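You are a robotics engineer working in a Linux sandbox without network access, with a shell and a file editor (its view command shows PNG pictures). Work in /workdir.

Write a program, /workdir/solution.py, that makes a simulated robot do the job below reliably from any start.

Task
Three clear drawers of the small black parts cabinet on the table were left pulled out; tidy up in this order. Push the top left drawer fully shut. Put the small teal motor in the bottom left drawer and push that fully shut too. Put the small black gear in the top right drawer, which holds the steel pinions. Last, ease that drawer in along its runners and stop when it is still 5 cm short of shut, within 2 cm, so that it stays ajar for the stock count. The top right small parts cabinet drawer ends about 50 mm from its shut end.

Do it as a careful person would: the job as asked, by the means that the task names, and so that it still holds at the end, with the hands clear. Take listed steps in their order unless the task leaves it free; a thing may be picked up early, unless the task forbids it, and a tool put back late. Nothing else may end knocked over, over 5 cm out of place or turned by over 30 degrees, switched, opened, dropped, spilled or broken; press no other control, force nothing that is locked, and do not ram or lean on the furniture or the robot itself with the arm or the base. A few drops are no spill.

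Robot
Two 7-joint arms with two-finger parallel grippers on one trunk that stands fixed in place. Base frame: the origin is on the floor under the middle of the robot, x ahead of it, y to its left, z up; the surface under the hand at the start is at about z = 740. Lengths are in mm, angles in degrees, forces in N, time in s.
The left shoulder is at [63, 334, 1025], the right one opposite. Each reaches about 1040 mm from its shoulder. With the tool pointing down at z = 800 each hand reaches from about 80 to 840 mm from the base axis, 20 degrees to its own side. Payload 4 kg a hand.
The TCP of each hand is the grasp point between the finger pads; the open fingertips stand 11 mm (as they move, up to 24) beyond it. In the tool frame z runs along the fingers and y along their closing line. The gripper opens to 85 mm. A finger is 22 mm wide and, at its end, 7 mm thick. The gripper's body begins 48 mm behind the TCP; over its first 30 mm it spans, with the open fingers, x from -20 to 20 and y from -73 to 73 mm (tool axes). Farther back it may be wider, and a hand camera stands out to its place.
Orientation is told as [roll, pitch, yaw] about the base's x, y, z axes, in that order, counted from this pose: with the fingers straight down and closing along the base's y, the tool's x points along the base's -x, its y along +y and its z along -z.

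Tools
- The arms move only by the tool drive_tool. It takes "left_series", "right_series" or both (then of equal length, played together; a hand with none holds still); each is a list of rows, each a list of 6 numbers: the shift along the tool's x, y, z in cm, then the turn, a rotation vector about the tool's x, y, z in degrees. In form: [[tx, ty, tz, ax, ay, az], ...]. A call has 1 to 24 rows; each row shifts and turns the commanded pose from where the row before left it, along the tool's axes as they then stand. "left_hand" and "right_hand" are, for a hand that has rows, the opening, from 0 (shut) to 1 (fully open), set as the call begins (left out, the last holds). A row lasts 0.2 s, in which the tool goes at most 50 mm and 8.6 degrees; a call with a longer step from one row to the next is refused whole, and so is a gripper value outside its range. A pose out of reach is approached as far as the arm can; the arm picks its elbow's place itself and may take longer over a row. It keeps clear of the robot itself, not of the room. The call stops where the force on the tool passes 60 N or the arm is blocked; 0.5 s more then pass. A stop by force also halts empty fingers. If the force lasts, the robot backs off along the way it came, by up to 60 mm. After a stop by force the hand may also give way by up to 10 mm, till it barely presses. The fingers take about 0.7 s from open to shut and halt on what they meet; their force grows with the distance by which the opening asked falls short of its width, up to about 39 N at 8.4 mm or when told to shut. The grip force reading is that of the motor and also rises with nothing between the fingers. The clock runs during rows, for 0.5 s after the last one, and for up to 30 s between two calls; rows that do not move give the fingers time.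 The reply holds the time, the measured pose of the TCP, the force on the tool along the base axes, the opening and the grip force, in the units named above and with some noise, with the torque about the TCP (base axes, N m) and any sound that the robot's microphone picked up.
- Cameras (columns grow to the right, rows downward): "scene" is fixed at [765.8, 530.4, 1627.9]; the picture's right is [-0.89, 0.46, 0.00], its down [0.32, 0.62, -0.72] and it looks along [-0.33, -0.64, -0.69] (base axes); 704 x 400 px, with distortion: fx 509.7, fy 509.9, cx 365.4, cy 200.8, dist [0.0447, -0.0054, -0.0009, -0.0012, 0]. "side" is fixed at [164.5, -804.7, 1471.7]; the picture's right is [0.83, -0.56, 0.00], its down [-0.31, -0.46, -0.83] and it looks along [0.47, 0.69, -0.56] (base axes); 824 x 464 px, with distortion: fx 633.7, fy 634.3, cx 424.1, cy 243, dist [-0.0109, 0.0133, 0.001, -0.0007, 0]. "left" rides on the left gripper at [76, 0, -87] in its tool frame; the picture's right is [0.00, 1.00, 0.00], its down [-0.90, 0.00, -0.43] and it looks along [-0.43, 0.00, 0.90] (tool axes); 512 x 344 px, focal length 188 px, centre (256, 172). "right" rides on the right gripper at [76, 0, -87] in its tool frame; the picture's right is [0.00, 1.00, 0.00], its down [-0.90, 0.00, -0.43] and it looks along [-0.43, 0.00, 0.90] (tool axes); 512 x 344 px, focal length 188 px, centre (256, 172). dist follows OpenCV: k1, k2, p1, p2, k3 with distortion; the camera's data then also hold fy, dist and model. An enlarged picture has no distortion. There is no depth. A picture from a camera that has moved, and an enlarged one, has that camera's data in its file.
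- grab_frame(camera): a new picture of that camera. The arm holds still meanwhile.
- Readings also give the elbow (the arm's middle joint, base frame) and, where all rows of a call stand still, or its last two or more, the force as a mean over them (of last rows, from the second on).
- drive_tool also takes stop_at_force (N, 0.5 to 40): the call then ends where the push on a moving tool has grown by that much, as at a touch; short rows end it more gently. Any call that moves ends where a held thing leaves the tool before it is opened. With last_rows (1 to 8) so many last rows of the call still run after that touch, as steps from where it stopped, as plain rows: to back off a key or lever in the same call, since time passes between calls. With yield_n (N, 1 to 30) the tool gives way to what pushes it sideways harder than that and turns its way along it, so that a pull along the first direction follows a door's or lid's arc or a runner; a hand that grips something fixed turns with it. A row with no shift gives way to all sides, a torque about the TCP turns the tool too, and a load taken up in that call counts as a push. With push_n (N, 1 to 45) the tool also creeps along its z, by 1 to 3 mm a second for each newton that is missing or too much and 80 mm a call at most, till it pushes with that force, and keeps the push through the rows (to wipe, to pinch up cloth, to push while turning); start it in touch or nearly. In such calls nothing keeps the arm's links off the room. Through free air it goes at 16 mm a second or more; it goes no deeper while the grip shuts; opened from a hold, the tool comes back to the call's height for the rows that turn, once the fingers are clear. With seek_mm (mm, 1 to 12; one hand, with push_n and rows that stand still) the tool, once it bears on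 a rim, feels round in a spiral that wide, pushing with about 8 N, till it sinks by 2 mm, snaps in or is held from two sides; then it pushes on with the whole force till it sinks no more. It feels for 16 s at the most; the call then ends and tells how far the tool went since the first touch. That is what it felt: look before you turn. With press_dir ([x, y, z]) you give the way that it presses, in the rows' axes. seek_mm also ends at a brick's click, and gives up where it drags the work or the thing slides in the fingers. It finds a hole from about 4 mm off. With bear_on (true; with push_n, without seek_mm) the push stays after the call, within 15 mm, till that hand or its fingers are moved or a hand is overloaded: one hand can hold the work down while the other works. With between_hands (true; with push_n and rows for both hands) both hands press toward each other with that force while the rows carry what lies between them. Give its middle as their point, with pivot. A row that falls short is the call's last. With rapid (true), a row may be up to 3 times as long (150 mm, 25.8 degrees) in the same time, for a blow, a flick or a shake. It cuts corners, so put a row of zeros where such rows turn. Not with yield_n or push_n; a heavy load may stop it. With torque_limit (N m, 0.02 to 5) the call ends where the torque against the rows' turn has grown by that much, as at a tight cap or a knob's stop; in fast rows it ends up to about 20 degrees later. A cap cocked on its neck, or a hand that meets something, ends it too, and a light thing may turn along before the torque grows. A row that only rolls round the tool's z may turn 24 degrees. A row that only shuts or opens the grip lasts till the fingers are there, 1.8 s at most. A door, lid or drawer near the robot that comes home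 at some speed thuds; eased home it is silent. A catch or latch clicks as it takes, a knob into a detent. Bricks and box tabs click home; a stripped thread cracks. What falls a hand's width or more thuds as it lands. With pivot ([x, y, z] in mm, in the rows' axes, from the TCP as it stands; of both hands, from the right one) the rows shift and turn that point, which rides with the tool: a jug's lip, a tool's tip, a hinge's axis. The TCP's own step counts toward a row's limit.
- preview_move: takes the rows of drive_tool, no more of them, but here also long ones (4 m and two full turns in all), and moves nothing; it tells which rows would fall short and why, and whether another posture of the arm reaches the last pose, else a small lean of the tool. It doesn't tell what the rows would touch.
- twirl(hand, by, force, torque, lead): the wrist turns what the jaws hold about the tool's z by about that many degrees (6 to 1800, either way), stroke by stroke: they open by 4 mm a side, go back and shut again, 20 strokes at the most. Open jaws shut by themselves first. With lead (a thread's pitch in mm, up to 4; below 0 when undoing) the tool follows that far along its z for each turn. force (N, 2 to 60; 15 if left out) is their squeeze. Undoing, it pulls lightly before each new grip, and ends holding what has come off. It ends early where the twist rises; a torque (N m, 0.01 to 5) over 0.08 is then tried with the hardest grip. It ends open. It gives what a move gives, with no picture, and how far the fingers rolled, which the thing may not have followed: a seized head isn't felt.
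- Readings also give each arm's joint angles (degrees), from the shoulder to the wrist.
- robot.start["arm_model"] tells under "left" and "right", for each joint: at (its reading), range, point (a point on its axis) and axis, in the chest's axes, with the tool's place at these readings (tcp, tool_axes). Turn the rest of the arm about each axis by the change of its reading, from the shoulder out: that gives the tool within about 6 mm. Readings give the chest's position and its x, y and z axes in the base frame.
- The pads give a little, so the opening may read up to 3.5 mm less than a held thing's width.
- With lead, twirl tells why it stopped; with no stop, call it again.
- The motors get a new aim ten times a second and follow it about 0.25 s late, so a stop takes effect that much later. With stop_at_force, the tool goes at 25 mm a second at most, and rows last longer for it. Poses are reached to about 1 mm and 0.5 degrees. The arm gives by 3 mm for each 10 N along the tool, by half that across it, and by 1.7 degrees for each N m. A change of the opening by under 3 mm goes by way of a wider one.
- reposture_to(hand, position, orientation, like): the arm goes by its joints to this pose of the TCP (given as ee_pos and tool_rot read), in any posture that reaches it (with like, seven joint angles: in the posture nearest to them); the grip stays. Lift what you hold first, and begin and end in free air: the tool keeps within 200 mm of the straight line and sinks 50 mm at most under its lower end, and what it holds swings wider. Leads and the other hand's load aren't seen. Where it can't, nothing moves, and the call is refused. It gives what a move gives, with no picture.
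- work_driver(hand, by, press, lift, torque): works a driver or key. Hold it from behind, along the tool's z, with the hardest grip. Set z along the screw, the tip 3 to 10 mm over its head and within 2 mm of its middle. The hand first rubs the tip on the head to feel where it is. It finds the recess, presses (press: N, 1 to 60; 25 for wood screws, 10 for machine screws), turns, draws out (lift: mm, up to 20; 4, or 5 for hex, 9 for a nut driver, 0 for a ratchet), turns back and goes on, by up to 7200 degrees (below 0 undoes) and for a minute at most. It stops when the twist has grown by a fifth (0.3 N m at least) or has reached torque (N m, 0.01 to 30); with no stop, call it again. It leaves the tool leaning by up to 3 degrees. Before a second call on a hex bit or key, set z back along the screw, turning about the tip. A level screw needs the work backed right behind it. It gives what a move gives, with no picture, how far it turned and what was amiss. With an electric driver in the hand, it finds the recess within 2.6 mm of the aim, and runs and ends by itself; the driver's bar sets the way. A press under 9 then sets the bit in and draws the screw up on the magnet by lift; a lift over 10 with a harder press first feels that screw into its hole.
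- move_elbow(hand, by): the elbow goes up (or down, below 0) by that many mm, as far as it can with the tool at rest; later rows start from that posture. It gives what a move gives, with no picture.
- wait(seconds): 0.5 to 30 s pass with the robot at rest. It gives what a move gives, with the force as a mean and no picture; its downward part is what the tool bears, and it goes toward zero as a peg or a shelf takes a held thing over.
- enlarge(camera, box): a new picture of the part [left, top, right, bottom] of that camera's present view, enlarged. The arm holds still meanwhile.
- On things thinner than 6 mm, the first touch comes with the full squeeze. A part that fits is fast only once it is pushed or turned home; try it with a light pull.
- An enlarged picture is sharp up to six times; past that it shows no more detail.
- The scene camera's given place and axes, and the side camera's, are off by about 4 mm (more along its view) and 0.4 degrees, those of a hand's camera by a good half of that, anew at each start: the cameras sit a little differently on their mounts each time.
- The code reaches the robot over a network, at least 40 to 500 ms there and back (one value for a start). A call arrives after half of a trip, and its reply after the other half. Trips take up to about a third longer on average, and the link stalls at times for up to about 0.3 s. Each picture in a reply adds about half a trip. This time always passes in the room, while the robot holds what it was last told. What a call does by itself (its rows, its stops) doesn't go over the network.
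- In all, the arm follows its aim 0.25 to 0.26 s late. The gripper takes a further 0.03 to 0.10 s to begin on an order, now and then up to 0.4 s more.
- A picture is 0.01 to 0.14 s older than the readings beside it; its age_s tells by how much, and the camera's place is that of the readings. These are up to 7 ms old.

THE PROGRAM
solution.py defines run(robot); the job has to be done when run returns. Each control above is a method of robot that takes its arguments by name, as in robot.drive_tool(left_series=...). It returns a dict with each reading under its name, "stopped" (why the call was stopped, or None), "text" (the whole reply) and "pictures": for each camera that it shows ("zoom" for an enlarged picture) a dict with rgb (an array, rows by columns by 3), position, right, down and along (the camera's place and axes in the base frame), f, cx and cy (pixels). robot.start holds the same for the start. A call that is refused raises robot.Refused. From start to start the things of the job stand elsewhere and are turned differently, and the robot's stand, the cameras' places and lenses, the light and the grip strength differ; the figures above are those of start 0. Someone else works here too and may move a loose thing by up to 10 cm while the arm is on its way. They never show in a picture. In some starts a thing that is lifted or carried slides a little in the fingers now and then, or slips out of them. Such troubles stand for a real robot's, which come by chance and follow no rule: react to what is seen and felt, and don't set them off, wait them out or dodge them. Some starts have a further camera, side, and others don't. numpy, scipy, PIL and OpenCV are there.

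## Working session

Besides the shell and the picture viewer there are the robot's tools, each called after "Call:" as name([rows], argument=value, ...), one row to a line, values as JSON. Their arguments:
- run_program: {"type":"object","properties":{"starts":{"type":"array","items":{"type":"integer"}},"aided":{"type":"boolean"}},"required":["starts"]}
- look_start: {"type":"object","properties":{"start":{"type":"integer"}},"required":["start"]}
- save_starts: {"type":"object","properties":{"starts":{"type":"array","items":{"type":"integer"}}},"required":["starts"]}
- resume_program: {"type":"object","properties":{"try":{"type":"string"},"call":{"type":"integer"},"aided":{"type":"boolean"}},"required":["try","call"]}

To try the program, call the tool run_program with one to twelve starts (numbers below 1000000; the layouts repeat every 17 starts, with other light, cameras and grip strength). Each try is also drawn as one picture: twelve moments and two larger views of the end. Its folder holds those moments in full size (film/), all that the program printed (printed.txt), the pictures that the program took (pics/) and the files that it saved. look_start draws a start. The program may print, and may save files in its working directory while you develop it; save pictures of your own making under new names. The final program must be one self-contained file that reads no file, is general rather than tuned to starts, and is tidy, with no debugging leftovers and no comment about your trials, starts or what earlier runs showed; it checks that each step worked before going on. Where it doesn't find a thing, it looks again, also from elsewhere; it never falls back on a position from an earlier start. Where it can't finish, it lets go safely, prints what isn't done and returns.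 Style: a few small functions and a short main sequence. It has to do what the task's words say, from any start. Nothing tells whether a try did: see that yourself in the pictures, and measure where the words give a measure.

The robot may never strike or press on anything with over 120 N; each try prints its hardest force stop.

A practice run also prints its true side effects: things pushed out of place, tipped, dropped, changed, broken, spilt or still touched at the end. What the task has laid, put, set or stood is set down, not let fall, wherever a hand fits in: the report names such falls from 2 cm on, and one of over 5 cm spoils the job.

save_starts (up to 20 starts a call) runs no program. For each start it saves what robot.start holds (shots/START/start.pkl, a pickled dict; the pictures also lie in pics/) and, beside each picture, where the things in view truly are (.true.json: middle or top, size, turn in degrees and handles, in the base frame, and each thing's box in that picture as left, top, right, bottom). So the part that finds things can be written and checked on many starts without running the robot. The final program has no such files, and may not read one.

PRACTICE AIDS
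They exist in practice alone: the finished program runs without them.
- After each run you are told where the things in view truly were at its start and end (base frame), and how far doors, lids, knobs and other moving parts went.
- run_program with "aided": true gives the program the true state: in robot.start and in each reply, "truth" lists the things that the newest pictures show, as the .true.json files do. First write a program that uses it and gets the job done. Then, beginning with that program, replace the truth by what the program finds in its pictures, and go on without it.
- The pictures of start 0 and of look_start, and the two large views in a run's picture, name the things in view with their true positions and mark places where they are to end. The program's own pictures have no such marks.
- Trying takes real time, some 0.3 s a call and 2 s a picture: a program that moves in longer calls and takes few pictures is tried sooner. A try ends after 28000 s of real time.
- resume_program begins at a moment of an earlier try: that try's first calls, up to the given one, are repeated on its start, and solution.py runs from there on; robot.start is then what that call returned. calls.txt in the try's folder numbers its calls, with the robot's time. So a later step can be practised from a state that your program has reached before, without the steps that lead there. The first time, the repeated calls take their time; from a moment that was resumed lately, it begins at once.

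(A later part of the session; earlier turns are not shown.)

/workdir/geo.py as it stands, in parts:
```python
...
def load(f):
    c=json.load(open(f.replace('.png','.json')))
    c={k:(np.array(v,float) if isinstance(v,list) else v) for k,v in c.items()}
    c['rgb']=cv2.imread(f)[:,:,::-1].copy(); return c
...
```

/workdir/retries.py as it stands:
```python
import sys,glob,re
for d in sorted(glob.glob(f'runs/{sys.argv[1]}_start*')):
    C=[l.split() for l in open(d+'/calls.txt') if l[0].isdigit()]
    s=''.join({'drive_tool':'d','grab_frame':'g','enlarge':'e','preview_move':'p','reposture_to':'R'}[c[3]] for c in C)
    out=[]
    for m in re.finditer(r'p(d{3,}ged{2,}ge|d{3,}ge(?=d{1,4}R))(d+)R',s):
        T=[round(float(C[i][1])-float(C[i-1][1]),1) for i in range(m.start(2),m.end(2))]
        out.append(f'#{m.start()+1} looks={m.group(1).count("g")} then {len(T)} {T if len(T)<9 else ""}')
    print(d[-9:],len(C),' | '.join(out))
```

Call:
run_program(starts=[2057,2058,2059,2060,2061,2062,2063,2064,2065,2066,2067,2068])

```text
start 2057: the program ran to its end; ended at 360 s after 195 calls; force stops 0; side effects: none; picture: runs/039_start2057/film.png
truly, at the start (base frame, mm): top left small parts cabinet drawer middle [820.0, -223.0, 925.0], slid to 80.0 (shut 0.0, open 117.0); spare motor middle [415.0, 153.0, 756.0], turned -9.0 degrees; bottom left small parts cabinet drawer inside top [791.0, -223.0, 752.0], turned -90.0 degrees; bottom left small parts cabinet drawer middle [790.0, -223.0, 770.0], slid to 110.0 (shut 0.0, open 117.0); small spur gear middle [361.0, -146.0, 746.0], turned -40.0 degrees; top right small parts cabinet drawer inside top [791.0, -337.0, 906.0], turned -90.0 degrees; top right small parts cabinet drawer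 middle [790.0, -337.0, 925.0], slid to 110.0 (shut 0.0, open 117.0); nylon spacer middle [545.0, 90.0, 749.0], turned -90.0 degrees
truly, at the end (base frame, mm): top left small parts cabinet drawer middle [900.0, -223.0, 925.0], slid to -0.0 (shut 0.0, open 117.0); spare motor middle [879.0, -220.0, 768.0], turned -105.0 degrees; bottom left small parts cabinet drawer middle [900.0, -223.0, 770.0], slid to -0.0 (shut 0.0, open 117.0); small spur gear middle [865.0, -349.0, 913.0], turned -96.0 degrees; top right small parts cabinet drawer inside top [852.0, -337.0, 906.0], turned -90.0 degrees; top right small parts cabinet drawer middle [850.0, -337.0, 925.0], slid to 49.5 (shut 0.0, open 117.0)
truly, parts that move: top left small parts cabinet drawer slides from 0 (shut) to 117 (open) mm: 80 at the start, -0 to 80 on the way, -0 at the end; bottom left small parts cabinet drawer slides from 0 (shut) to 117 (open) mm: 110 at the start, -0 to 110 on the way, -0 at the end; top right small parts cabinet drawer slides from 0 (shut) to 117 (open) mm: 110 at the start, 49.5 to 110 on the way, 49.5 at the end; parts scale tare button slides from 0 (shut) to 2 (open) mm: -0 at the start, -0 to -0 on the way, -0 at the end; middle left small parts cabinet drawer slides from 0 (shut) to 117 (open) mm: 0 at the start, 0 to 0 on the way, 0 at the end; middle right small parts cabinet drawer slides from 0 (shut) to 117 (open) mm: 0 at the start, 0 to 0 on the way, 0 at the end
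Done; the top right drawer is open by 50 mm.

start 2058: the program ran to its end; ended at 327 s after 188 calls; force stops 0; side effects: none; picture: runs/039_start2058/film.png
truly, at the start (base frame, mm): top left small parts cabinet drawer middle [920.0, -23.0, 925.0], slid to 80.0 (shut 0.0, open 117.0); spare motor middle [460.0, 239.0, 756.0], turned 89.0 degrees; bottom left small parts cabinet drawer inside top [891.0, -23.0, 752.0], turned -90.0 degrees; bottom left small parts cabinet drawer middle [890.0, -23.0, 770.0], slid to 110.0 (shut 0.0, open 117.0); small spur gear middle [578.0, 51.0, 746.0], turned -109.0 degrees; top right small parts cabinet drawer inside top [891.0, -137.0, 906.0], turned -90.0 degrees; top right small parts cabinet drawer middle [890.0, -137.0, 925.0], slid to 110.0 (shut 0.0, open 117.0)
truly, at the end (base frame, mm): top left small parts cabinet drawer middle [1000.0, -23.0, 925.0], slid to -0.0 (shut 0.0, open 117.0); spare motor middle [978.0, -20.0, 768.0], turned -107.0 degrees; bottom left small parts cabinet drawer inside top [1002.0, -23.0, 752.0], turned -90.0 degrees; bottom left small parts cabinet drawer middle [1000.0, -23.0, 770.0], slid to -0.0 (shut 0.0, open 117.0); small spur gear middle [965.0, -149.0, 913.0], turned -142.0 degrees; top right small parts cabinet drawer inside top [952.0, -137.0, 906.0], turned -90.0 degrees; top right small parts cabinet drawer middle [950.0, -137.0, 925.0], slid to 49.9 (shut 0.0, open 117.0)
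truly, parts that move: top left small parts cabinet drawer slides from 0 (shut) to 117 (open) mm: 80 at the start, -0 to 80 on the way, -0 at the end; bottom left small parts cabinet drawer slides from 0 (shut) to 117 (open) mm: 110 at the start, -0 to 110 on the way, -0 at the end; top right small parts cabinet drawer slides from 0 (shut) to 117 (open) mm: 110 at the start, 49.9 to 115.4 on the way, 49.9 at the end; parts scale tare button slides from 0 (shut) to 2 (open) mm: -0 at the start, -0 to -0 on the way, -0 at the end; middle left small parts cabinet drawer slides from 0 (shut) to 117 (open) mm: 0 at the start, 0 to 0 on the way, 0 at the end; middle right small parts cabinet drawer slides from 0 (shut) to 117 (open) mm: 0 at the start, 0 to 0 on the way, 0 at the end
Done; the top right drawer is open by 50 mm.

start 2059: the program ran to its end; ended at 272 s after 162 calls; force stops 0; side effects: none; picture: runs/039_start2059/film.png
truly, at the start (base frame, mm): top left small parts cabinet drawer middle [870.0, -73.0, 925.0], slid to 80.0 (shut 0.0, open 117.0); spare motor middle [326.0, 60.0, 756.0], turned 83.0 degrees; bottom left small parts cabinet drawer inside top [841.0, -73.0, 752.0], turned -90.0 degrees; bottom left small parts cabinet drawer middle [840.0, -73.0, 770.0], slid to 110.0 (shut 0.0, open 117.0); small spur gear middle [541.0, 120.0, 746.0], turned 85.0 degrees; top right small parts cabinet drawer middle [840.0, -187.0, 925.0], slid to 110.0 (shut 0.0, open 117.0)
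truly, at the end (base frame, mm): top left small parts cabinet drawer middle [950.0, -73.0, 925.0], slid to -0.0 (shut 0.0, open 117.0); spare motor middle [932.0, -70.0, 768.0], turned 73.0 degrees; bottom left small parts cabinet drawer inside top [951.0, -73.0, 752.0], turned -90.0 degrees; bottom left small parts cabinet drawer middle [950.0, -73.0, 770.0], slid to -0.0 (shut 0.0, open 117.0); small spur gear middle [913.0, -200.0, 913.0], turned 86.0 degrees; top right small parts cabinet drawer middle [899.0, -187.0, 925.0], slid to 50.9 (shut 0.0, open 117.0)
truly, parts that move: top left small parts cabinet drawer slides from 0 (shut) to 117 (open) mm: 80 at the start, -0 to 80 on the way, -0 at the end; bottom left small parts cabinet drawer slides from 0 (shut) to 117 (open) mm: 110 at the start, -0 to 110.6 on the way, -0 at the end; top right small parts cabinet drawer slides from 0 (shut) to 117 (open) mm: 110 at the start, 50.9 to 112.7 on the way, 50.9 at the end; parts scale tare button slides from 0 (shut) to 2 (open) mm: -0 at the start, -0 to -0 on the way, -0 at the end; middle left small parts cabinet drawer slides from 0 (shut) to 117 (open) mm: 0 at the start, 0 to 0 on the way, 0 at the end; middle right small parts cabinet drawer slides from 0 (shut) to 117 (open) mm: 0 at the start, 0 to 0 on the way, 0 at the end
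Done; the top right drawer is open by 50 mm.

start 2060: the program ran to its end; ended at 320 s after 163 calls; force stops 0; side effects: none; picture: runs/039_start2060/film.png
truly, at the start (base frame, mm): top left small parts cabinet drawer middle [770.0, -73.0, 925.0], slid to 80.0 (shut 0.0, open 117.0); spare motor middle [382.0, 259.0, 756.0], turned -80.0 degrees; bottom left small parts cabinet drawer inside top [741.0, -73.0, 752.0], turned -90.0 degrees; bottom left small parts cabinet drawer middle [740.0, -73.0, 770.0], slid to 110.0 (shut 0.0, open 117.0); small spur gear middle [346.0, 26.0, 746.0], turned 30.0 degrees; top right small parts cabinet drawer inside top [741.0, -187.0, 906.0], turned -90.0 degrees; top right small parts cabinet drawer middle [740.0, -187.0, 925.0], slid to 110.0 (shut 0.0, open 117.0); pinion gear middle [693.0, -188.0, 912.0], turned -9.0 degrees; pinion gear middle [696.0, -213.0, 912.0], turned 83.0 degrees; pinion gear middle [698.0, -157.0, 912.0], turned 115.0 degrees; pinion gear middle [723.0, -217.0, 912.0], turned -37.0 degrees; parts scale tare button middle [474.0, -205.0, 759.0], slid to -0.0 (shut 0.0, open 2.0); pinion gear middle [727.0, -187.0, 912.0], turned -113.0 degrees; bearing bush middle [724.0, -105.0, 910.0], turned -62.0 degrees; pinion gear middle [755.0, -160.0, 912.0], turned -178.0 degrees; bearing bush middle [726.0, -70.0, 910.0], turned -134.0 degrees
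truly, at the end (base frame, mm): top left small parts cabinet drawer middle [850.0, -73.0, 925.0], slid to -0.0 (shut 0.0, open 117.0); spare motor middle [829.0, -71.0, 768.0], turned 72.0 degrees; bottom left small parts cabinet drawer middle [850.0, -73.0, 770.0], slid to -0.0 (shut 0.0, open 117.0); small spur gear middle [812.0, -202.0, 913.0], turned -21.0 degrees; top right small parts cabinet drawer middle [800.0, -187.0, 925.0], slid to 50.3 (shut 0.0, open 117.0)
truly, parts that move: top left small parts cabinet drawer slides from 0 (shut) to 117 (open) mm: 80 at the start, -0 to 80 on the way, -0 at the end; bottom left small parts cabinet drawer slides from 0 (shut) to 117 (open) mm: 110 at the start, -0 to 110 on the way, -0 at the end; top right small parts cabinet drawer slides from 0 (shut) to 117 (open) mm: 110 at the start, 50.3 to 115.8 on the way, 50.3 at the end; parts scale tare button slides from 0 (shut) to 2 (open) mm: -0 at the start, -0 to -0 on the way, -0 at the end; middle left small parts cabinet drawer slides from 0 (shut) to 117 (open) mm: 0 at the start, 0 to 0 on the way, 0 at the end; middle right small parts cabinet drawer slides from 0 (shut) to 117 (open) mm: 0 at the start, 0 to 0 on the way, 0 at the end
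Done; the top right drawer is open by 50 mm.

start 2061: the program ran to its end; ended at 309 s after 164 calls; force stops 0; side effects: none; picture: runs/039_start2061/film.png
truly, at the start (base frame, mm): top left small parts cabinet drawer middle [770.0, -73.0, 925.0], slid to 80.0 (shut 0.0, open 117.0); spare motor middle [327.0, 139.0, 756.0], turned -136.0 degrees; bottom left small parts cabinet drawer inside top [741.0, -73.0, 752.0], turned -90.0 degrees; bottom left small parts cabinet drawer middle [740.0, -73.0, 770.0], slid to 110.0 (shut 0.0, open 117.0); small spur gear middle [431.0, 23.0, 746.0], turned -73.0 degrees; top right small parts cabinet drawer inside top [741.0, -187.0, 906.0], turned -90.0 degrees; top right small parts cabinet drawer middle [740.0, -187.0, 925.0], slid to 110.0 (shut 0.0, open 117.0); screw tub middle [530.0, 50.0, 758.0], turned -80.0 degrees
truly, at the end (base frame, mm): top left small parts cabinet drawer middle [850.0, -73.0, 925.0], slid to -0.0 (shut 0.0, open 117.0); spare motor middle [834.0, -76.0, 768.0], turned 71.0 degrees; bottom left small parts cabinet drawer inside top [851.0, -73.0, 752.0], turned -90.0 degrees; bottom left small parts cabinet drawer middle [850.0, -73.0, 770.0], slid to -0.0 (shut 0.0, open 117.0); small spur gear middle [813.0, -203.0, 913.0], turned -121.0 degrees; top right small parts cabinet drawer inside top [801.0, -187.0, 906.0], turned -90.0 degrees; top right small parts cabinet drawer middle [800.0, -187.0, 925.0], slid to 50.2 (shut 0.0, open 117.0)
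truly, parts that move: top left small parts cabinet drawer slides from 0 (shut) to 117 (open) mm: 80 at the start, -0 to 80 on the way, -0 at the end; bottom left small parts cabinet drawer slides from 0 (shut) to 117 (open) mm: 110 at the start, -0 to 110 on the way, -0 at the end; top right small parts cabinet drawer slides from 0 (shut) to 117 (open) mm: 110 at the start, 50.2 to 115.9 on the way, 50.2 at the end; parts scale tare button slides from 0 (shut) to 2 (open) mm: -0 at the start, -0 to -0 on the way, -0 at the end; middle left small parts cabinet drawer slides from 0 (shut) to 117 (open) mm: 0 at the start, 0 to 0 on the way, 0 at the end; middle right small parts cabinet drawer slides from 0 (shut) to 117 (open) mm: 0 at the start, 0 to 0 on the way, 0 at the end
Done; the top right drawer is open by 50 mm.

start 2062: the program ran to its end; ended at 300 s after 170 calls; force stops 0; side effects: none; picture: runs/039_start2062/film.png
truly, at the start (base frame, mm): top left small parts cabinet drawer middle [820.0, 177.0, 925.0], slid to 80.0 (shut 0.0, open 117.0); spare motor middle [364.0, 512.0, 756.0], turned 53.0 degrees; bottom left small parts cabinet drawer inside top [792.0, 177.0, 752.0], turned -90.0 degrees; bottom left small parts cabinet drawer middle [790.0, 177.0, 770.0], slid to 110.0 (shut 0.0, open 117.0); small spur gear middle [353.0, 213.0, 746.0], turned -42.0 degrees; top right small parts cabinet drawer inside top [792.0, 63.0, 906.0], turned -90.0 degrees; top right small parts cabinet drawer middle [790.0, 63.0, 925.0], slid to 110.0 (shut 0.0, open 117.0)
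truly, at the end (base frame, mm): top left small parts cabinet drawer middle [900.0, 177.0, 925.0], slid to -0.0 (shut 0.0, open 117.0); spare motor middle [879.0, 183.0, 768.0], turned 74.0 degrees; bottom left small parts cabinet drawer inside top [902.0, 177.0, 752.0], turned -90.0 degrees; bottom left small parts cabinet drawer middle [900.0, 177.0, 770.0], slid to -0.0 (shut 0.0, open 117.0); small spur gear middle [863.0, 53.0, 919.0], turned -75.0 degrees; top right small parts cabinet drawer inside top [853.0, 63.0, 906.0], turned -90.0 degrees; top right small parts cabinet drawer middle [851.0, 63.0, 925.0], slid to 48.7 (shut 0.0, open 117.0); hand brush middle [610.0, -450.0, 999.0], turned -90.0 degrees
truly, parts that move: top left small parts cabinet drawer slides from 0 (shut) to 117 (open) mm: 80 at the start, -0 to 80 on the way, -0 at the end; bottom left small parts cabinet drawer slides from 0 (shut) to 117 (open) mm: 110 at the start, -0 to 110 on the way, -0 at the end; top right small parts cabinet drawer slides from 0 (shut) to 117 (open) mm: 110 at the start, 48.7 to 110 on the way, 48.7 at the end; top tool cabinet drawer slides from 0 (shut) to 375 (open) mm: 0 at the start, 0 to 0 on the way, 0 at the end; second tool cabinet drawer slides from 0 (shut) to 375 (open) mm: 0 at the start, 0 to 0 on the way, 0 at the end; middle left small parts cabinet drawer slides from 0 (shut) to 117 (open) mm: 0 at the start, 0 to 0 on the way, 0 at the end; parts scale tare button slides from 0 (shut) to 2 (open) mm: -0 at the start, -0 to -0 on the way, -0 at the end
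Done; the top right drawer is open by 48 mm.

start 2063: the program ran to its end; ended at 300 s after 162 calls; force stops 0; side effects: none; picture: runs/039_start2063/film.png
truly, at the start (base frame, mm): top left small parts cabinet drawer middle [870.0, -73.0, 925.0], slid to 80.0 (shut 0.0, open 117.0); spare motor middle [426.0, 172.0, 756.0], turned -101.0 degrees; bottom left small parts cabinet drawer inside top [841.0, -73.0, 752.0], turned -90.0 degrees; bottom left small parts cabinet drawer middle [840.0, -73.0, 770.0], slid to 110.0 (shut 0.0, open 117.0); small spur gear middle [383.0, -48.0, 746.0], turned 2.0 degrees; top right small parts cabinet drawer inside top [841.0, -187.0, 906.0], turned -90.0 degrees; top right small parts cabinet drawer middle [840.0, -187.0, 925.0], slid to 110.0 (shut 0.0, open 117.0)
truly, at the end (base frame, mm): top left small parts cabinet drawer middle [950.0, -73.0, 925.0], slid to -0.0 (shut 0.0, open 117.0); spare motor middle [930.0, -70.0, 768.0], turned -108.0 degrees; bottom left small parts cabinet drawer inside top [951.0, -73.0, 752.0], turned -90.0 degrees; bottom left small parts cabinet drawer middle [950.0, -73.0, 770.0], slid to -0.0 (shut 0.0, open 117.0); small spur gear middle [912.0, -199.0, 918.0], turned -35.0 degrees; top right small parts cabinet drawer middle [900.0, -187.0, 925.0], slid to 50.3 (shut 0.0, open 117.0)
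truly, parts that move: top left small parts cabinet drawer slides from 0 (shut) to 117 (open) mm: 80 at the start, -0 to 80 on the way, -0 at the end; bottom left small parts cabinet drawer slides from 0 (shut) to 117 (open) mm: 110 at the start, -0 to 110 on the way, -0 at the end; top right small parts cabinet drawer slides from 0 (shut) to 117 (open) mm: 110 at the start, 50.3 to 110.3 on the way, 50.3 at the end; parts scale tare button slides from 0 (shut) to 2 (open) mm: -0 at the start, -0 to -0 on the way, -0 at the end; middle left small parts cabinet drawer slides from 0 (shut) to 117 (open) mm: 0 at the start, 0 to 0 on the way, 0 at the end
Done; the top right drawer is open by 50 mm.

start 2064: the program ran to its end; ended at 292 s after 162 calls; force stops 0; side effects: none; picture: runs/039_start2064/film.png
truly, at the start (base frame, mm): top left small parts cabinet drawer middle [920.0, -23.0, 925.0], slid to 80.0 (shut 0.0, open 117.0); spare motor middle [464.0, 62.0, 756.0], turned 38.0 degrees; bottom left small parts cabinet drawer inside top [891.0, -23.0, 752.0], turned -90.0 degrees; bottom left small parts cabinet drawer middle [890.0, -23.0, 770.0], slid to 110.0 (shut 0.0, open 117.0); small spur gear middle [573.0, 70.0, 746.0], turned -149.0 degrees; top right small parts cabinet drawer inside top [891.0, -137.0, 906.0], turned -90.0 degrees; top right small parts cabinet drawer middle [890.0, -137.0, 925.0], slid to 110.0 (shut 0.0, open 117.0)
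truly, at the end (base frame, mm): top left small parts cabinet drawer middle [1000.0, -23.0, 925.0], slid to -0.0 (shut 0.0, open 117.0); spare motor middle [982.0, -22.0, 768.0], turned 72.0 degrees; bottom left small parts cabinet drawer middle [1000.0, -23.0, 770.0], slid to -0.0 (shut 0.0, open 117.0); small spur gear middle [966.0, -151.0, 913.0], turned -179.0 degrees; top right small parts cabinet drawer inside top [953.0, -137.0, 906.0], turned -90.0 degrees; top right small parts cabinet drawer middle [951.0, -137.0, 925.0], slid to 48.8 (shut 0.0, open 117.0)
truly, parts that move: top left small parts cabinet drawer slides from 0 (shut) to 117 (open) mm: 80 at the start, -0 to 80 on the way, -0 at the end; bottom left small parts cabinet drawer slides from 0 (shut) to 117 (open) mm: 110 at the start, -0 to 110.5 on the way, -0 at the end; top right small parts cabinet drawer slides from 0 (shut) to 117 (open) mm: 110 at the start, 48.8 to 115.7 on the way, 48.8 at the end; parts scale tare button slides from 0 (shut) to 2 (open) mm: -0 at the start, -0 to -0 on the way, -0 at the end; middle left small parts cabinet drawer slides from 0 (shut) to 117 (open) mm: 0 at the start, 0 to 0 on the way, 0 at the end; middle right small parts cabinet drawer slides from 0 (shut) to 117 (open) mm: 0 at the start, 0 to 0 on the way, 0 at the end
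Done; the top right drawer is open by 50 mm.

start 2065: the program ran to its end; ended at 388 s after 224 calls; force stops 0; side effects: none; picture: runs/039_start2065/film.png
truly, at the start (base frame, mm): top left small parts cabinet drawer middle [776.0, -454.0, 925.0], slid to 80.0 (shut 0.0, open 117.0); spare motor middle [476.0, -2.0, 756.0], turned -174.0 degrees; bottom left small parts cabinet drawer inside top [756.0, -434.0, 752.0], turned -135.0 degrees; bottom left small parts cabinet drawer middle [754.0, -433.0, 770.0], slid to 110.0 (shut 0.0, open 117.0); small spur gear middle [577.0, -106.0, 746.0], turned -177.0 degrees; top right small parts cabinet drawer inside top [675.0, -515.0, 906.0], turned -135.0 degrees; top right small parts cabinet drawer middle [674.0, -514.0, 925.0], slid to 110.0 (shut 0.0, open 117.0); hand brush middle [184.0, -750.0, 999.0], turned -135.0 degrees; pinion gear middle [624.0, -501.0, 912.0], turned 38.0 degrees; pinion gear middle [640.0, -481.0, 912.0], turned -54.0 degrees; pinion gear middle [641.0, -523.0, 912.0], turned -82.0 degrees; pinion gear middle [665.0, -462.0, 912.0], turned 70.0 degrees; pinion gear middle [665.0, -505.0, 912.0], turned -158.0 degrees; parts scale tare button middle [473.0, -339.0, 759.0], slid to -0.0 (shut 0.0, open 2.0)
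truly, at the end (base frame, mm): top left small parts cabinet drawer middle [832.0, -511.0, 925.0], slid to -0.0 (shut 0.0, open 117.0); spare motor middle [820.0, -496.0, 768.0], turned 26.0 degrees; bottom left small parts cabinet drawer middle [832.0, -511.0, 770.0], slid to -0.0 (shut 0.0, open 117.0); small spur gear middle [719.0, -574.0, 913.0], turned 87.0 degrees; top right small parts cabinet drawer inside top [716.0, -556.0, 906.0], turned -135.0 degrees; top right small parts cabinet drawer middle [715.0, -555.0, 925.0], slid to 51.7 (shut 0.0, open 117.0)
truly, parts that move: top left small parts cabinet drawer slides from 0 (shut) to 117 (open) mm: 80 at the start, -0 to 80 on the way, -0 at the end; bottom left small parts cabinet drawer slides from 0 (shut) to 117 (open) mm: 110 at the start, -0 to 110 on the way, -0 at the end; top right small parts cabinet drawer slides from 0 (shut) to 117 (open) mm: 110 at the start, 51.7 to 110 on the way, 51.7 at the end; parts scale tare button slides from 0 (shut) to 2 (open) mm: -0 at the start, -0 to -0 on the way, -0 at the end; middle left small parts cabinet drawer slides from 0 (shut) to 117 (open) mm: 0 at the start, 0 to 0 on the way, 0 at the end; bottom right small parts cabinet drawer slides from 0 (shut) to 117 (open) mm: 0 at the start, 0 to 0 on the way, 0 at the end; middle right small parts cabinet drawer slides from 0 (shut) to 117 (open) mm: 0 at the start, 0 to 0 on the way, 0 at the end
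Done; the top right drawer is open by 52 mm.

start 2066: the program ran to its end; ended at 340 s after 189 calls; force stops 0; side effects: none; picture: runs/039_start2066/film.png
truly, at the start (base frame, mm): top left small parts cabinet drawer middle [920.0, -423.0, 925.0], slid to 80.0 (shut 0.0, open 117.0); spare motor middle [504.0, -241.0, 756.0], turned -74.0 degrees; bottom left small parts cabinet drawer inside top [891.0, -423.0, 752.0], turned -90.0 degrees; bottom left small parts cabinet drawer middle [890.0, -423.0, 770.0], slid to 110.0 (shut 0.0, open 117.0); small spur gear middle [448.0, -361.0, 746.0], turned -68.0 degrees; top right small parts cabinet drawer inside top [891.0, -537.0, 906.0], turned -90.0 degrees; top right small parts cabinet drawer middle [890.0, -537.0, 925.0], slid to 110.0 (shut 0.0, open 117.0)
truly, at the end (base frame, mm): top left small parts cabinet drawer middle [1000.0, -423.0, 925.0], slid to -0.0 (shut 0.0, open 117.0); spare motor middle [984.0, -420.0, 768.0], turned -108.0 degrees; bottom left small parts cabinet drawer middle [1000.0, -423.0, 770.0], slid to -0.0 (shut 0.0, open 117.0); small spur gear middle [967.0, -548.0, 913.0], turned -89.0 degrees; top right small parts cabinet drawer inside top [953.0, -537.0, 906.0], turned -90.0 degrees; top right small parts cabinet drawer middle [952.0, -537.0, 925.0], slid to 48.0 (shut 0.0, open 117.0)
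truly, parts that move: top left small parts cabinet drawer slides from 0 (shut) to 117 (open) mm: 80 at the start, -0 to 80 on the way, -0 at the end; bottom left small parts cabinet drawer slides from 0 (shut) to 117 (open) mm: 110 at the start, -0 to 110 on the way, -0 at the end; top right small parts cabinet drawer slides from 0 (shut) to 117 (open) mm: 110 at the start, 48 to 111.7 on the way, 48 at the end; parts scale tare button slides from 0 (shut) to 2 (open) mm: -0 at the start, -0 to -0 on the way, -0 at the end; middle left small parts cabinet drawer slides from 0 (shut) to 117 (open) mm: 0 at the start, 0 to 0 on the way, 0 at the end
Done; the top right drawer is open by 48 mm.

start 2067: the program ran to its end; ended at 272 s after 162 calls; force stops 0; side effects: none; picture: runs/039_start2067/film.png
truly, at the start (base frame, mm): top left small parts cabinet drawer middle [920.0, -23.0, 925.0], slid to 80.0 (shut 0.0, open 117.0); spare motor middle [476.0, 210.0, 756.0], turned -162.0 degrees; bottom left small parts cabinet drawer inside top [891.0, -23.0, 752.0], turned -90.0 degrees; bottom left small parts cabinet drawer middle [890.0, -23.0, 770.0], slid to 110.0 (shut 0.0, open 117.0); small spur gear middle [399.0, 26.0, 746.0], turned 171.0 degrees; top right small parts cabinet drawer inside top [891.0, -137.0, 906.0], turned -90.0 degrees; top right small parts cabinet drawer middle [890.0, -137.0, 925.0], slid to 110.0 (shut 0.0, open 117.0)
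truly, at the end (base frame, mm): top left small parts cabinet drawer middle [1000.0, -23.0, 925.0], slid to -0.0 (shut 0.0, open 117.0); spare motor middle [982.0, -23.0, 768.0], turned -112.0 degrees; bottom left small parts cabinet drawer middle [1000.0, -23.0, 770.0], slid to -0.0 (shut 0.0, open 117.0); small spur gear middle [964.0, -151.0, 913.0], turned 160.0 degrees; top right small parts cabinet drawer middle [948.0, -137.0, 925.0], slid to 51.4 (shut 0.0, open 117.0)
truly, parts that move: top left small parts cabinet drawer slides from 0 (shut) to 117 (open) mm: 80 at the start, -0 to 80 on the way, -0 at the end; bottom left small parts cabinet drawer slides from 0 (shut) to 117 (open) mm: 110 at the start, -0 to 110.5 on the way, -0 at the end; top right small parts cabinet drawer slides from 0 (shut) to 117 (open) mm: 110 at the start, 51.4 to 110.8 on the way, 51.4 at the end; parts scale tare button slides from 0 (shut) to 2 (open) mm: -0 at the start, -0 to -0 on the way, -0 at the end; middle left small parts cabinet drawer slides from 0 (shut) to 117 (open) mm: 0 at the start, 0 to 0 on the way, 0 at the end; middle right small parts cabinet drawer slides from 0 (shut) to 117 (open) mm: 0 at the start, 0 to 0 on the way, 0 at the end
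Done; the top right drawer is open by 51 mm.

start 2068: the program ran to its end; ended at 368 s after 273 calls; force stops 0; side effects: none; picture: runs/039_start2068/film.png
truly, at the start (base frame, mm): top left small parts cabinet drawer middle [770.0, 27.0, 925.0], slid to 80.0 (shut 0.0, open 117.0); spare motor middle [429.0, 281.0, 756.0], turned 62.0 degrees; bottom left small parts cabinet drawer inside top [742.0, 27.0, 752.0], turned -90.0 degrees; bottom left small parts cabinet drawer middle [740.0, 27.0, 770.0], slid to 110.0 (shut 0.0, open 117.0); small spur gear middle [352.0, 48.0, 746.0], turned 161.0 degrees; top right small parts cabinet drawer inside top [741.0, -87.0, 906.0], turned -90.0 degrees; top right small parts cabinet drawer middle [740.0, -87.0, 925.0], slid to 110.0 (shut 0.0, open 117.0); pinion gear middle [696.0, -113.0, 912.0], turned 83.0 degrees; pinion gear middle [693.0, -88.0, 912.0], turned -9.0 degrees; pinion gear middle [698.0, -57.0, 912.0], turned 115.0 degrees; pinion gear middle [723.0, -117.0, 912.0], turned -37.0 degrees; parts scale tare button middle [474.0, -105.0, 759.0], slid to -0.0 (shut 0.0, open 2.0); pinion gear middle [727.0, -87.0, 912.0], turned -113.0 degrees; pinion gear middle [728.0, -55.0, 912.0], turned 85.0 degrees; screw tub middle [530.0, 150.0, 758.0], turned -80.0 degrees; bearing bush middle [724.0, -5.0, 910.0], turned -62.0 degrees
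truly, at the end (base frame, mm): top left small parts cabinet drawer middle [850.0, 27.0, 925.0], slid to -0.0 (shut 0.0, open 117.0); spare motor middle [830.0, 30.0, 768.0], turned 72.0 degrees; bottom left small parts cabinet drawer middle [850.0, 27.0, 770.0], slid to -0.0 (shut 0.0, open 117.0); small spur gear middle [815.0, -96.0, 913.0], turned -152.0 degrees; top right small parts cabinet drawer middle [799.0, -87.0, 925.0], slid to 50.6 (shut 0.0, open 117.0); hand brush middle [560.0, -600.0, 999.0], turned -90.0 degrees
truly, parts that move: top left small parts cabinet drawer slides from 0 (shut) to 117 (open) mm: 80 at the start, -0 to 80 on the way, -0 at the end; bottom left small parts cabinet drawer slides from 0 (shut) to 117 (open) mm: 110 at the start, -0 to 110 on the way, -0 at the end; top right small parts cabinet drawer slides from 0 (shut) to 117 (open) mm: 110 at the start, 50.6 to 110 on the way, 50.6 at the end; parts scale tare button slides from 0 (shut) to 2 (open) mm: -0 at the start, -0 to -0 on the way, -0 at the end; middle left small parts cabinet drawer slides from 0 (shut) to 117 (open) mm: 0 at the start, 0 to 0 on the way, 0 at the end; middle right small parts cabinet drawer slides from 0 (shut) to 117 (open) mm: 0 at the start, 0 to 0 on the way, 0 at the end
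Done; the top right drawer is open by 50 mm.
```

Call:
run_program(starts=[2069,2070,2071,2072,2073])

```text
start 2069: the program ran to its end; ended at 314 s after 163 calls; force stops 0; side effects: none; picture: runs/040_start2069/film.png
truly, at the start (base frame, mm): top left small parts cabinet drawer middle [920.0, 77.0, 925.0], slid to 80.0 (shut 0.0, open 117.0); spare motor middle [455.0, 145.0, 756.0], turned -154.0 degrees; bottom left small parts cabinet drawer inside top [892.0, 77.0, 752.0], turned -90.0 degrees; bottom left small parts cabinet drawer middle [890.0, 77.0, 770.0], slid to 110.0 (shut 0.0, open 117.0); small spur gear middle [557.0, 259.0, 746.0], turned 88.0 degrees; top right small parts cabinet drawer inside top [891.0, -37.0, 906.0], turned -90.0 degrees; top right small parts cabinet drawer middle [890.0, -37.0, 925.0], slid to 110.0 (shut 0.0, open 117.0)
truly, at the end (base frame, mm): top left small parts cabinet drawer middle [1000.0, 77.0, 925.0], slid to -0.0 (shut 0.0, open 117.0); spare motor middle [981.0, 80.0, 768.0], turned -106.0 degrees; bottom left small parts cabinet drawer middle [1000.0, 77.0, 770.0], slid to -0.0 (shut 0.0, open 117.0); small spur gear middle [964.0, -47.0, 913.0], turned 52.0 degrees; top right small parts cabinet drawer inside top [950.0, -37.0, 906.0], turned -90.0 degrees; top right small parts cabinet drawer middle [948.0, -37.0, 925.0], slid to 51.4 (shut 0.0, open 117.0)
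truly, parts that move: top left small parts cabinet drawer slides from 0 (shut) to 117 (open) mm: 80 at the start, -0 to 80 on the way, -0 at the end; bottom left small parts cabinet drawer slides from 0 (shut) to 117 (open) mm: 110 at the start, -0 to 110 on the way, -0 at the end; top right small parts cabinet drawer slides from 0 (shut) to 117 (open) mm: 110 at the start, 51.4 to 111.3 on the way, 51.4 at the end; parts scale tare button slides from 0 (shut) to 2 (open) mm: -0 at the start, -0 to -0 on the way, -0 at the end; middle left small parts cabinet drawer slides from 0 (shut) to 117 (open) mm: 0 at the start, 0 to 0 on the way, 0 at the end; middle right small parts cabinet drawer slides from 0 (shut) to 117 (open) mm: 0 at the start, 0 to 0 on the way, 0 at the end
Done; the top right drawer is open by 51 mm.

start 2070: the program ran to its end; ended at 281 s after 162 calls; force stops 0; side effects: none; picture: runs/040_start2070/film.png
truly, at the start (base frame, mm): top left small parts cabinet drawer middle [870.0, -173.0, 925.0], slid to 80.0 (shut 0.0, open 117.0); spare motor middle [379.0, -121.0, 756.0], turned -69.0 degrees; bottom left small parts cabinet drawer inside top [841.0, -173.0, 752.0], turned -90.0 degrees; bottom left small parts cabinet drawer middle [840.0, -173.0, 770.0], slid to 110.0 (shut 0.0, open 117.0); small spur gear middle [498.0, -46.0, 746.0], turned 32.0 degrees; top right small parts cabinet drawer inside top [841.0, -287.0, 906.0], turned -90.0 degrees; top right small parts cabinet drawer middle [840.0, -287.0, 925.0], slid to 110.0 (shut 0.0, open 117.0); nylon spacer middle [595.0, 140.0, 749.0], turned -90.0 degrees; screw tub middle [630.0, -50.0, 758.0], turned -80.0 degrees
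truly, at the end (base frame, mm): top left small parts cabinet drawer middle [950.0, -173.0, 925.0], slid to -0.0 (shut 0.0, open 117.0); spare motor middle [935.0, -170.0, 768.0], turned -108.0 degrees; bottom left small parts cabinet drawer middle [950.0, -173.0, 770.0], slid to -0.0 (shut 0.0, open 117.0); small spur gear middle [914.0, -300.0, 913.0], turned 7.0 degrees; top right small parts cabinet drawer middle [899.0, -287.0, 925.0], slid to 50.8 (shut 0.0, open 117.0)
truly, parts that move: top left small parts cabinet drawer slides from 0 (shut) to 117 (open) mm: 80 at the start, -0 to 80 on the way, -0 at the end; bottom left small parts cabinet drawer slides from 0 (shut) to 117 (open) mm: 110 at the start, -0 to 110 on the way, -0 at the end; top right small parts cabinet drawer slides from 0 (shut) to 117 (open) mm: 110 at the start, 50.8 to 111.2 on the way, 50.8 at the end; parts scale tare button slides from 0 (shut) to 2 (open) mm: -0 at the start, -0 to -0 on the way, -0 at the end; middle left small parts cabinet drawer slides from 0 (shut) to 117 (open) mm: 0 at the start, 0 to 0 on the way, 0 at the end
Done; the top right drawer is open by 50 mm.

start 2071: the program ran to its end; ended at 351 s after 171 calls; force stops 0; side effects: none; picture: runs/040_start2071/film.png
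truly, at the start (base frame, mm): top left small parts cabinet drawer middle [870.0, 327.0, 925.0], slid to 80.0 (shut 0.0, open 117.0); spare motor middle [524.0, 511.0, 756.0], turned -52.0 degrees; bottom left small parts cabinet drawer inside top [842.0, 327.0, 752.0], turned -90.0 degrees; bottom left small parts cabinet drawer middle [840.0, 327.0, 770.0], slid to 110.0 (shut 0.0, open 117.0); small spur gear middle [378.0, 380.0, 746.0], turned 150.0 degrees; top right small parts cabinet drawer inside top [842.0, 213.0, 906.0], turned -90.0 degrees; top right small parts cabinet drawer middle [840.0, 213.0, 925.0], slid to 110.0 (shut 0.0, open 117.0); pinion gear middle [796.0, 187.0, 912.0], turned 83.0 degrees; parts scale tare button middle [574.0, 195.0, 759.0], slid to -0.0 (shut 0.0, open 2.0); hand brush middle [660.0, -300.0, 999.0], turned -90.0 degrees; pinion gear middle [793.0, 212.0, 912.0], turned -9.0 degrees
truly, at the end (base frame, mm): top left small parts cabinet drawer middle [950.0, 327.0, 925.0], slid to -0.0 (shut 0.0, open 117.0); spare motor middle [934.0, 329.0, 768.0], turned -109.0 degrees; bottom left small parts cabinet drawer middle [950.0, 327.0, 770.0], slid to -0.0 (shut 0.0, open 117.0); small spur gear middle [916.0, 203.0, 913.0], turned 84.0 degrees; top right small parts cabinet drawer inside top [902.0, 213.0, 906.0], turned -90.0 degrees; top right small parts cabinet drawer middle [900.0, 213.0, 925.0], slid to 49.6 (shut 0.0, open 117.0); hand brush middle [660.0, -300.0, 999.0], turned -90.0 degrees
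truly, parts that move: top left small parts cabinet drawer slides from 0 (shut) to 117 (open) mm: 80 at the start, -0 to 80 on the way, -0 at the end; bottom left small parts cabinet drawer slides from 0 (shut) to 117 (open) mm: 110 at the start, -0 to 110 on the way, -0 at the end; top right small parts cabinet drawer slides from 0 (shut) to 117 (open) mm: 110 at the start, 49.6 to 110 on the way, 49.6 at the end; parts scale tare button slides from 0 (shut) to 2 (open) mm: -0 at the start, -0 to -0 on the way, -0 at the end; top tool cabinet drawer slides from 0 (shut) to 375 (open) mm: 0 at the start, 0 to 0 on the way, 0 at the end; second tool cabinet drawer slides from 0 (shut) to 375 (open) mm: 0 at the start, 0 to 0 on the way, 0 at the end; middle left small parts cabinet drawer slides from 0 (shut) to 117 (open) mm: 0 at the start, 0 to 0 on the way, 0 at the end
Done; the top right drawer is open by 48 mm.

start 2072: the program ran to its end; ended at 348 s after 191 calls; force stops 0; side effects: none; picture: runs/040_start2072/film.png
truly, at the start (base frame, mm): top left small parts cabinet drawer middle [870.0, -173.0, 925.0], slid to 80.0 (shut 0.0, open 117.0); spare motor middle [375.0, -40.0, 756.0], turned 71.0 degrees; bottom left small parts cabinet drawer inside top [841.0, -173.0, 752.0], turned -90.0 degrees; bottom left small parts cabinet drawer middle [840.0, -173.0, 770.0], slid to 110.0 (shut 0.0, open 117.0); small spur gear middle [528.0, -104.0, 746.0], turned 25.0 degrees; top right small parts cabinet drawer inside top [841.0, -287.0, 906.0], turned -90.0 degrees; top right small parts cabinet drawer middle [840.0, -287.0, 925.0], slid to 110.0 (shut 0.0, open 117.0)
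truly, at the end (base frame, mm): top left small parts cabinet drawer middle [950.0, -173.0, 925.0], slid to 0.0 (shut 0.0, open 117.0); spare motor middle [929.0, -172.0, 768.0], turned 69.0 degrees; bottom left small parts cabinet drawer middle [950.0, -173.0, 770.0], slid to -0.0 (shut 0.0, open 117.0); small spur gear middle [912.0, -299.0, 918.0], turned -30.0 degrees; top right small parts cabinet drawer inside top [900.0, -287.0, 906.0], turned -90.0 degrees; top right small parts cabinet drawer middle [898.0, -287.0, 925.0], slid to 51.5 (shut 0.0, open 117.0)
truly, parts that move: top left small parts cabinet drawer slides from 0 (shut) to 117 (open) mm: 80 at the start, -0 to 80 on the way, 0 at the end; bottom left small parts cabinet drawer slides from 0 (shut) to 117 (open) mm: 110 at the start, -0 to 110.2 on the way, -0 at the end; top right small parts cabinet drawer slides from 0 (shut) to 117 (open) mm: 110 at the start, 51.5 to 113.9 on the way, 51.5 at the end; parts scale tare button slides from 0 (shut) to 2 (open) mm: -0 at the start, -0 to -0 on the way, -0 at the end; middle left small parts cabinet drawer slides from 0 (shut) to 117 (open) mm: 0 at the start, 0 to 0 on the way, 0 at the end
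Done; the top right drawer is open by 50 mm.

start 2073: the program ran to its end; ended at 281 s after 162 calls; force stops 0; side effects: none; picture: runs/040_start2073/film.png
truly, at the start (base frame, mm): top left small parts cabinet drawer middle [820.0, -223.0, 925.0], slid to 80.0 (shut 0.0, open 117.0); spare motor middle [315.0, 48.0, 756.0], turned 11.0 degrees; bottom left small parts cabinet drawer inside top [791.0, -223.0, 752.0], turned -90.0 degrees; bottom left small parts cabinet drawer middle [790.0, -223.0, 770.0], slid to 110.0 (shut 0.0, open 117.0); small spur gear middle [431.0, -125.0, 746.0], turned 164.0 degrees; top right small parts cabinet drawer inside top [791.0, -337.0, 906.0], turned -90.0 degrees; top right small parts cabinet drawer middle [790.0, -337.0, 925.0], slid to 110.0 (shut 0.0, open 117.0); nylon spacer middle [545.0, 90.0, 749.0], turned -90.0 degrees; parts scale tare button middle [524.0, -355.0, 759.0], slid to -0.0 (shut 0.0, open 2.0); nylon spacer middle [570.0, 130.0, 749.0], turned -90.0 degrees; screw tub middle [580.0, -100.0, 758.0], turned -80.0 degrees; pinion gear middle [748.0, -307.0, 912.0], turned 115.0 degrees; pinion gear middle [743.0, -338.0, 912.0], turned -9.0 degrees
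truly, at the end (base frame, mm): top left small parts cabinet drawer middle [900.0, -223.0, 925.0], slid to -0.0 (shut 0.0, open 117.0); spare motor middle [881.0, -223.0, 768.0], turned -109.0 degrees; bottom left small parts cabinet drawer middle [900.0, -223.0, 770.0], slid to -0.0 (shut 0.0, open 117.0); small spur gear middle [863.0, -350.0, 918.0], turned 138.0 degrees; top right small parts cabinet drawer middle [849.0, -337.0, 925.0], slid to 50.8 (shut 0.0, open 117.0)
truly, parts that move: top left small parts cabinet drawer slides from 0 (shut) to 117 (open) mm: 80 at the start, -0 to 80 on the way, -0 at the end; bottom left small parts cabinet drawer slides from 0 (shut) to 117 (open) mm: 110 at the start, -0 to 110 on the way, -0 at the end; top right small parts cabinet drawer slides from 0 (shut) to 117 (open) mm: 110 at the start, 50.8 to 110 on the way, 50.8 at the end; parts scale tare button slides from 0 (shut) to 2 (open) mm: -0 at the start, -0 to -0 on the way, -0 at the end; middle left small parts cabinet drawer slides from 0 (shut) to 117 (open) mm: 0 at the start, 0 to 0 on the way, 0 at the end
Done; the top right drawer is open by 49 mm.
```

```bash
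cd /workdir; python3 retries.py 039; python3 retries.py 040; ls runs/039_start2068/pics | grep png | tr '\n' ' ' | sed 's/.png//g' | cut -c1-1500
```

```text
start2057 195 #54 looks=2 then 5 [2.1, 1.9, 3.6, 2.3, 1.8] | #87 looks=2 then 11  | #149 looks=2 then 11 
start2058 188 #54 looks=2 then 3 [1.8, 2.1, 1.2] | #79 looks=2 then 12  | #142 looks=2 then 11 
start2059 162 #54 looks=2 then 11  | #116 looks=2 then 11 
start2060 163 #54 looks=2 then 12  | #117 looks=2 then 11 
start2061 164 #55 looks=2 then 12  | #118 looks=2 then 11 
start2062 170 #62 looks=2 then 11  | #124 looks=2 then 11 
start2063 162 #54 looks=2 then 11  | #116 looks=2 then 11 
start2064 162 #54 looks=2 then 11  | #116 looks=2 then 11 
start2065 224 #54 looks=2 then 5 [2.1, 1.8, 3.6, 2.2, 1.8] | #87 looks=2 then 11  | #149 looks=2 then 3 [1.9, 3.2, 2.1] | #178 looks=2 then 11 
start2066 189 #66 looks=2 then 11  | #143 looks=2 then 11 
start2067 162 #54 looks=2 then 11  | #116 looks=2 then 11 
start2068 273 #55 looks=2 then 4 [1.3, 2.0, 1.9, 1.6] | #90 looks=2 then 11  | #152 looks=2 then 5 [1.8, 1.6, 3.1, 1.7, 1.6] | #190 looks=2 then 4 [1.8, 2.1, 1.9, 1.6] | #227 looks=2 then 11 
start2069 163 #54 looks=2 then 11  | #117 looks=2 then 11 
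start2070 162 #54 looks=2 then 11  | #116 looks=2 then 11 
start2071 171 #62 looks=2 then 11  | #125 looks=2 then 11 
start2072 191 #54 looks=2 then 11  | #116 looks=2 then 3 [1.9, 2.5, 1.3] | #145 looks=2 then 11 
start2073 162 #54 looks=2 then 11  | #116 looks=2 then 11 
000_left 000_right 000_scene 000_side 007_left 008_right 012_left 013_right 014_scene 015_side 016_zoom 025_right 026_zoom 049_right 050_zoom 058_left 059_zoom 064_left 065_zoom 066_right 067_zoom 068_zoom 074_left 075_zoom 079_left 080_zoom 089_left 091_zoom 095_left 096_zoom 097_zoom 098_zoom 100_zoom 101_zoom 102_right 103_zoom 104_zoom 105_zoom 106_zoom 107_zoom 108_zoom 114_left 115_zoom 118_left 119_zoom 137_left 138_zoom 158_right 159_zoom 166_right 167_zoom 171_left 172_zoom 173_zoom 174_zoom 175_right 176_zoom 177_zoom 179_zoom 184_left 185_zoom 189_left 190_zoom 200_right 201_zoom 205_left 206_zoom 207_zoom 208_zoom 209_zoom 210_zoom 211_zoom 212_right 213_zoom 214_zoom 215_zoom 216_zoom 217_zoom 218_zoom 219_zoom 225_right 226_zoom 229_right 230_zoom 239_right 240_zoom 244_left 245_zoom 246_zoom 247_zoom 248_zoom 249_zoom 250_zoom 252_right 253_zoom 254_zoom 255_zoom 256_zoom 257_zoom 258_zoom 259_zoom 264_right 265_zoom 268_right 269_zoom 286_right 287_zoom 306_right 307_zoom 
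```

```bash
cd /workdir; cat > t_story.py <<'E'
import glob,re,os,json,cv2,numpy as np
rows=[]
for d in ('039_start2057','039_start2058','039_start2065','039_start2068','040_start2072'):
    d='runs/'+d; C=[l.split() for l in open(d+'/calls.txt') if l[0].isdigit()]
    s=''.join({'drive_tool':'d','grab_frame':'g','enlarge':'e','preview_move':'p','reposture_to':'R'}[c[3]] for c in C)
    Z=sorted(glob.glob(d+'/pics/*_zoom.png')); assert len(Z)==s.count('e'); row=[]
    for m in re.finditer(r'p(d{3,}ged{2,}ge|d{3,}ge(?=d{1,4}R))(d+)R',s):
        f=Z[s[:m.end(1)].count('e')-1]; j=json.load(open(f[:-3]+'json'))
        im=cv2.resize(cv2.imread(f),(230,190)); n=len(m.group(2))
        cv2.putText(im,f"{d[-4:]} then {n} moves",(3,14),0,.48,(0,0,255),1); cv2.putText(im,'cam '+str([round(v) for v in j['position'][:2]]),(3,30),0,.45,(0,0,255),1); row.append(im)
    rows.append(np.hstack(row+[np.zeros_like(im)]*(5-len(row))))
cv2.imwrite('v/story.jpg',np.vstack(rows))
E
python3 t_story.py
```

```text
(no output)
```

View /workdir/v/story.jpg

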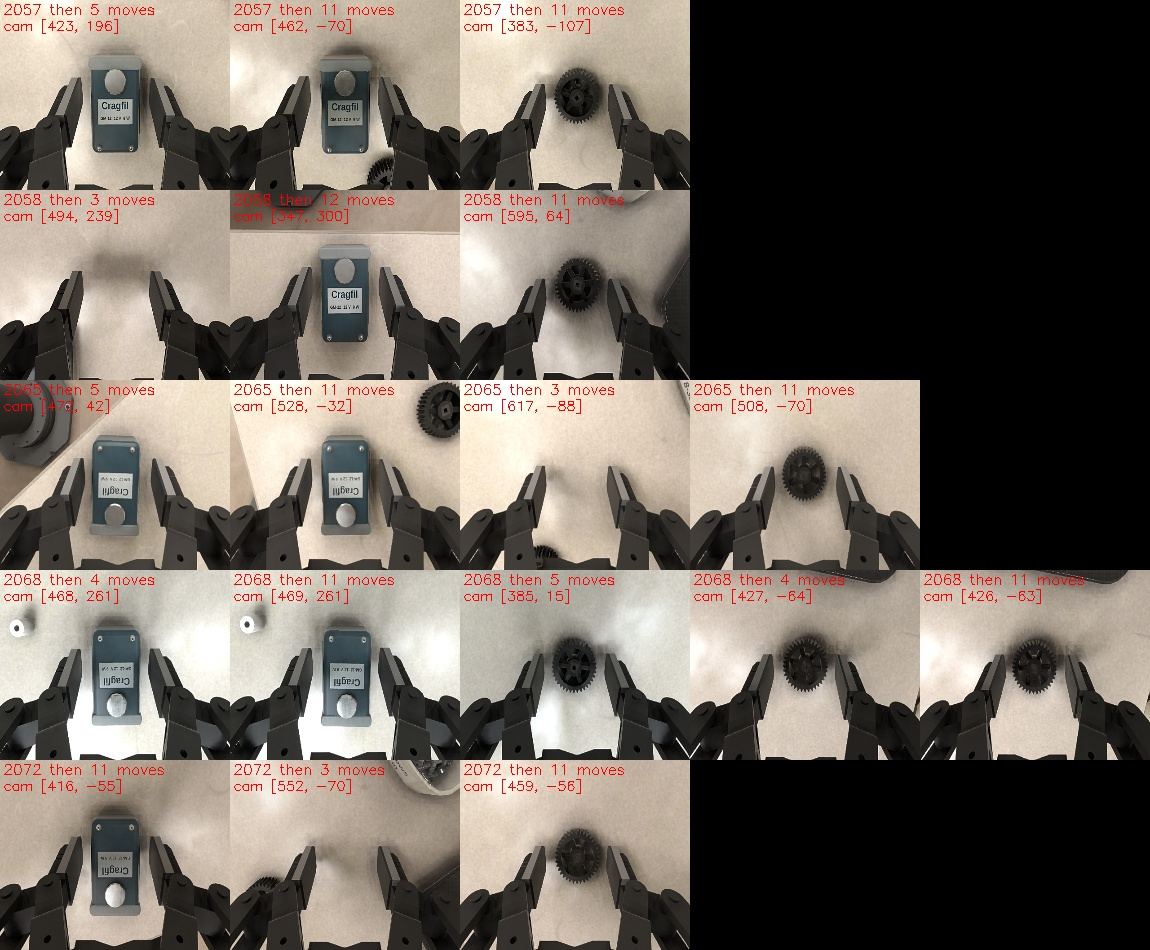

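```bash
cd /workdir; python3 - <<'E'
import glob,cv2,numpy as np
ims=[]
for d in sorted(glob.glob('runs/039_*')+glob.glob('runs/040_*')):
    im=cv2.resize(cv2.imread(sorted(glob.glob(d+'/pics/*_zoom.png'))[-1]),(250,250)); cv2.putText(im,d[-4:],(3,16),0,.55,(0,0,255),2); ims.append(im)
ims.append(ims[0]*0)
cv2.imwrite('v/ends.jpg',np.vstack([np.hstack(ims[i:i+6]) for i in (0,6,12)]))
E
cmp solution.py runs/040_start2073/solution.py && cmp solution.py runs/039_start2057/solution.py && echo "solution.py is the tested file"
```

```text
solution.py is the tested file
```

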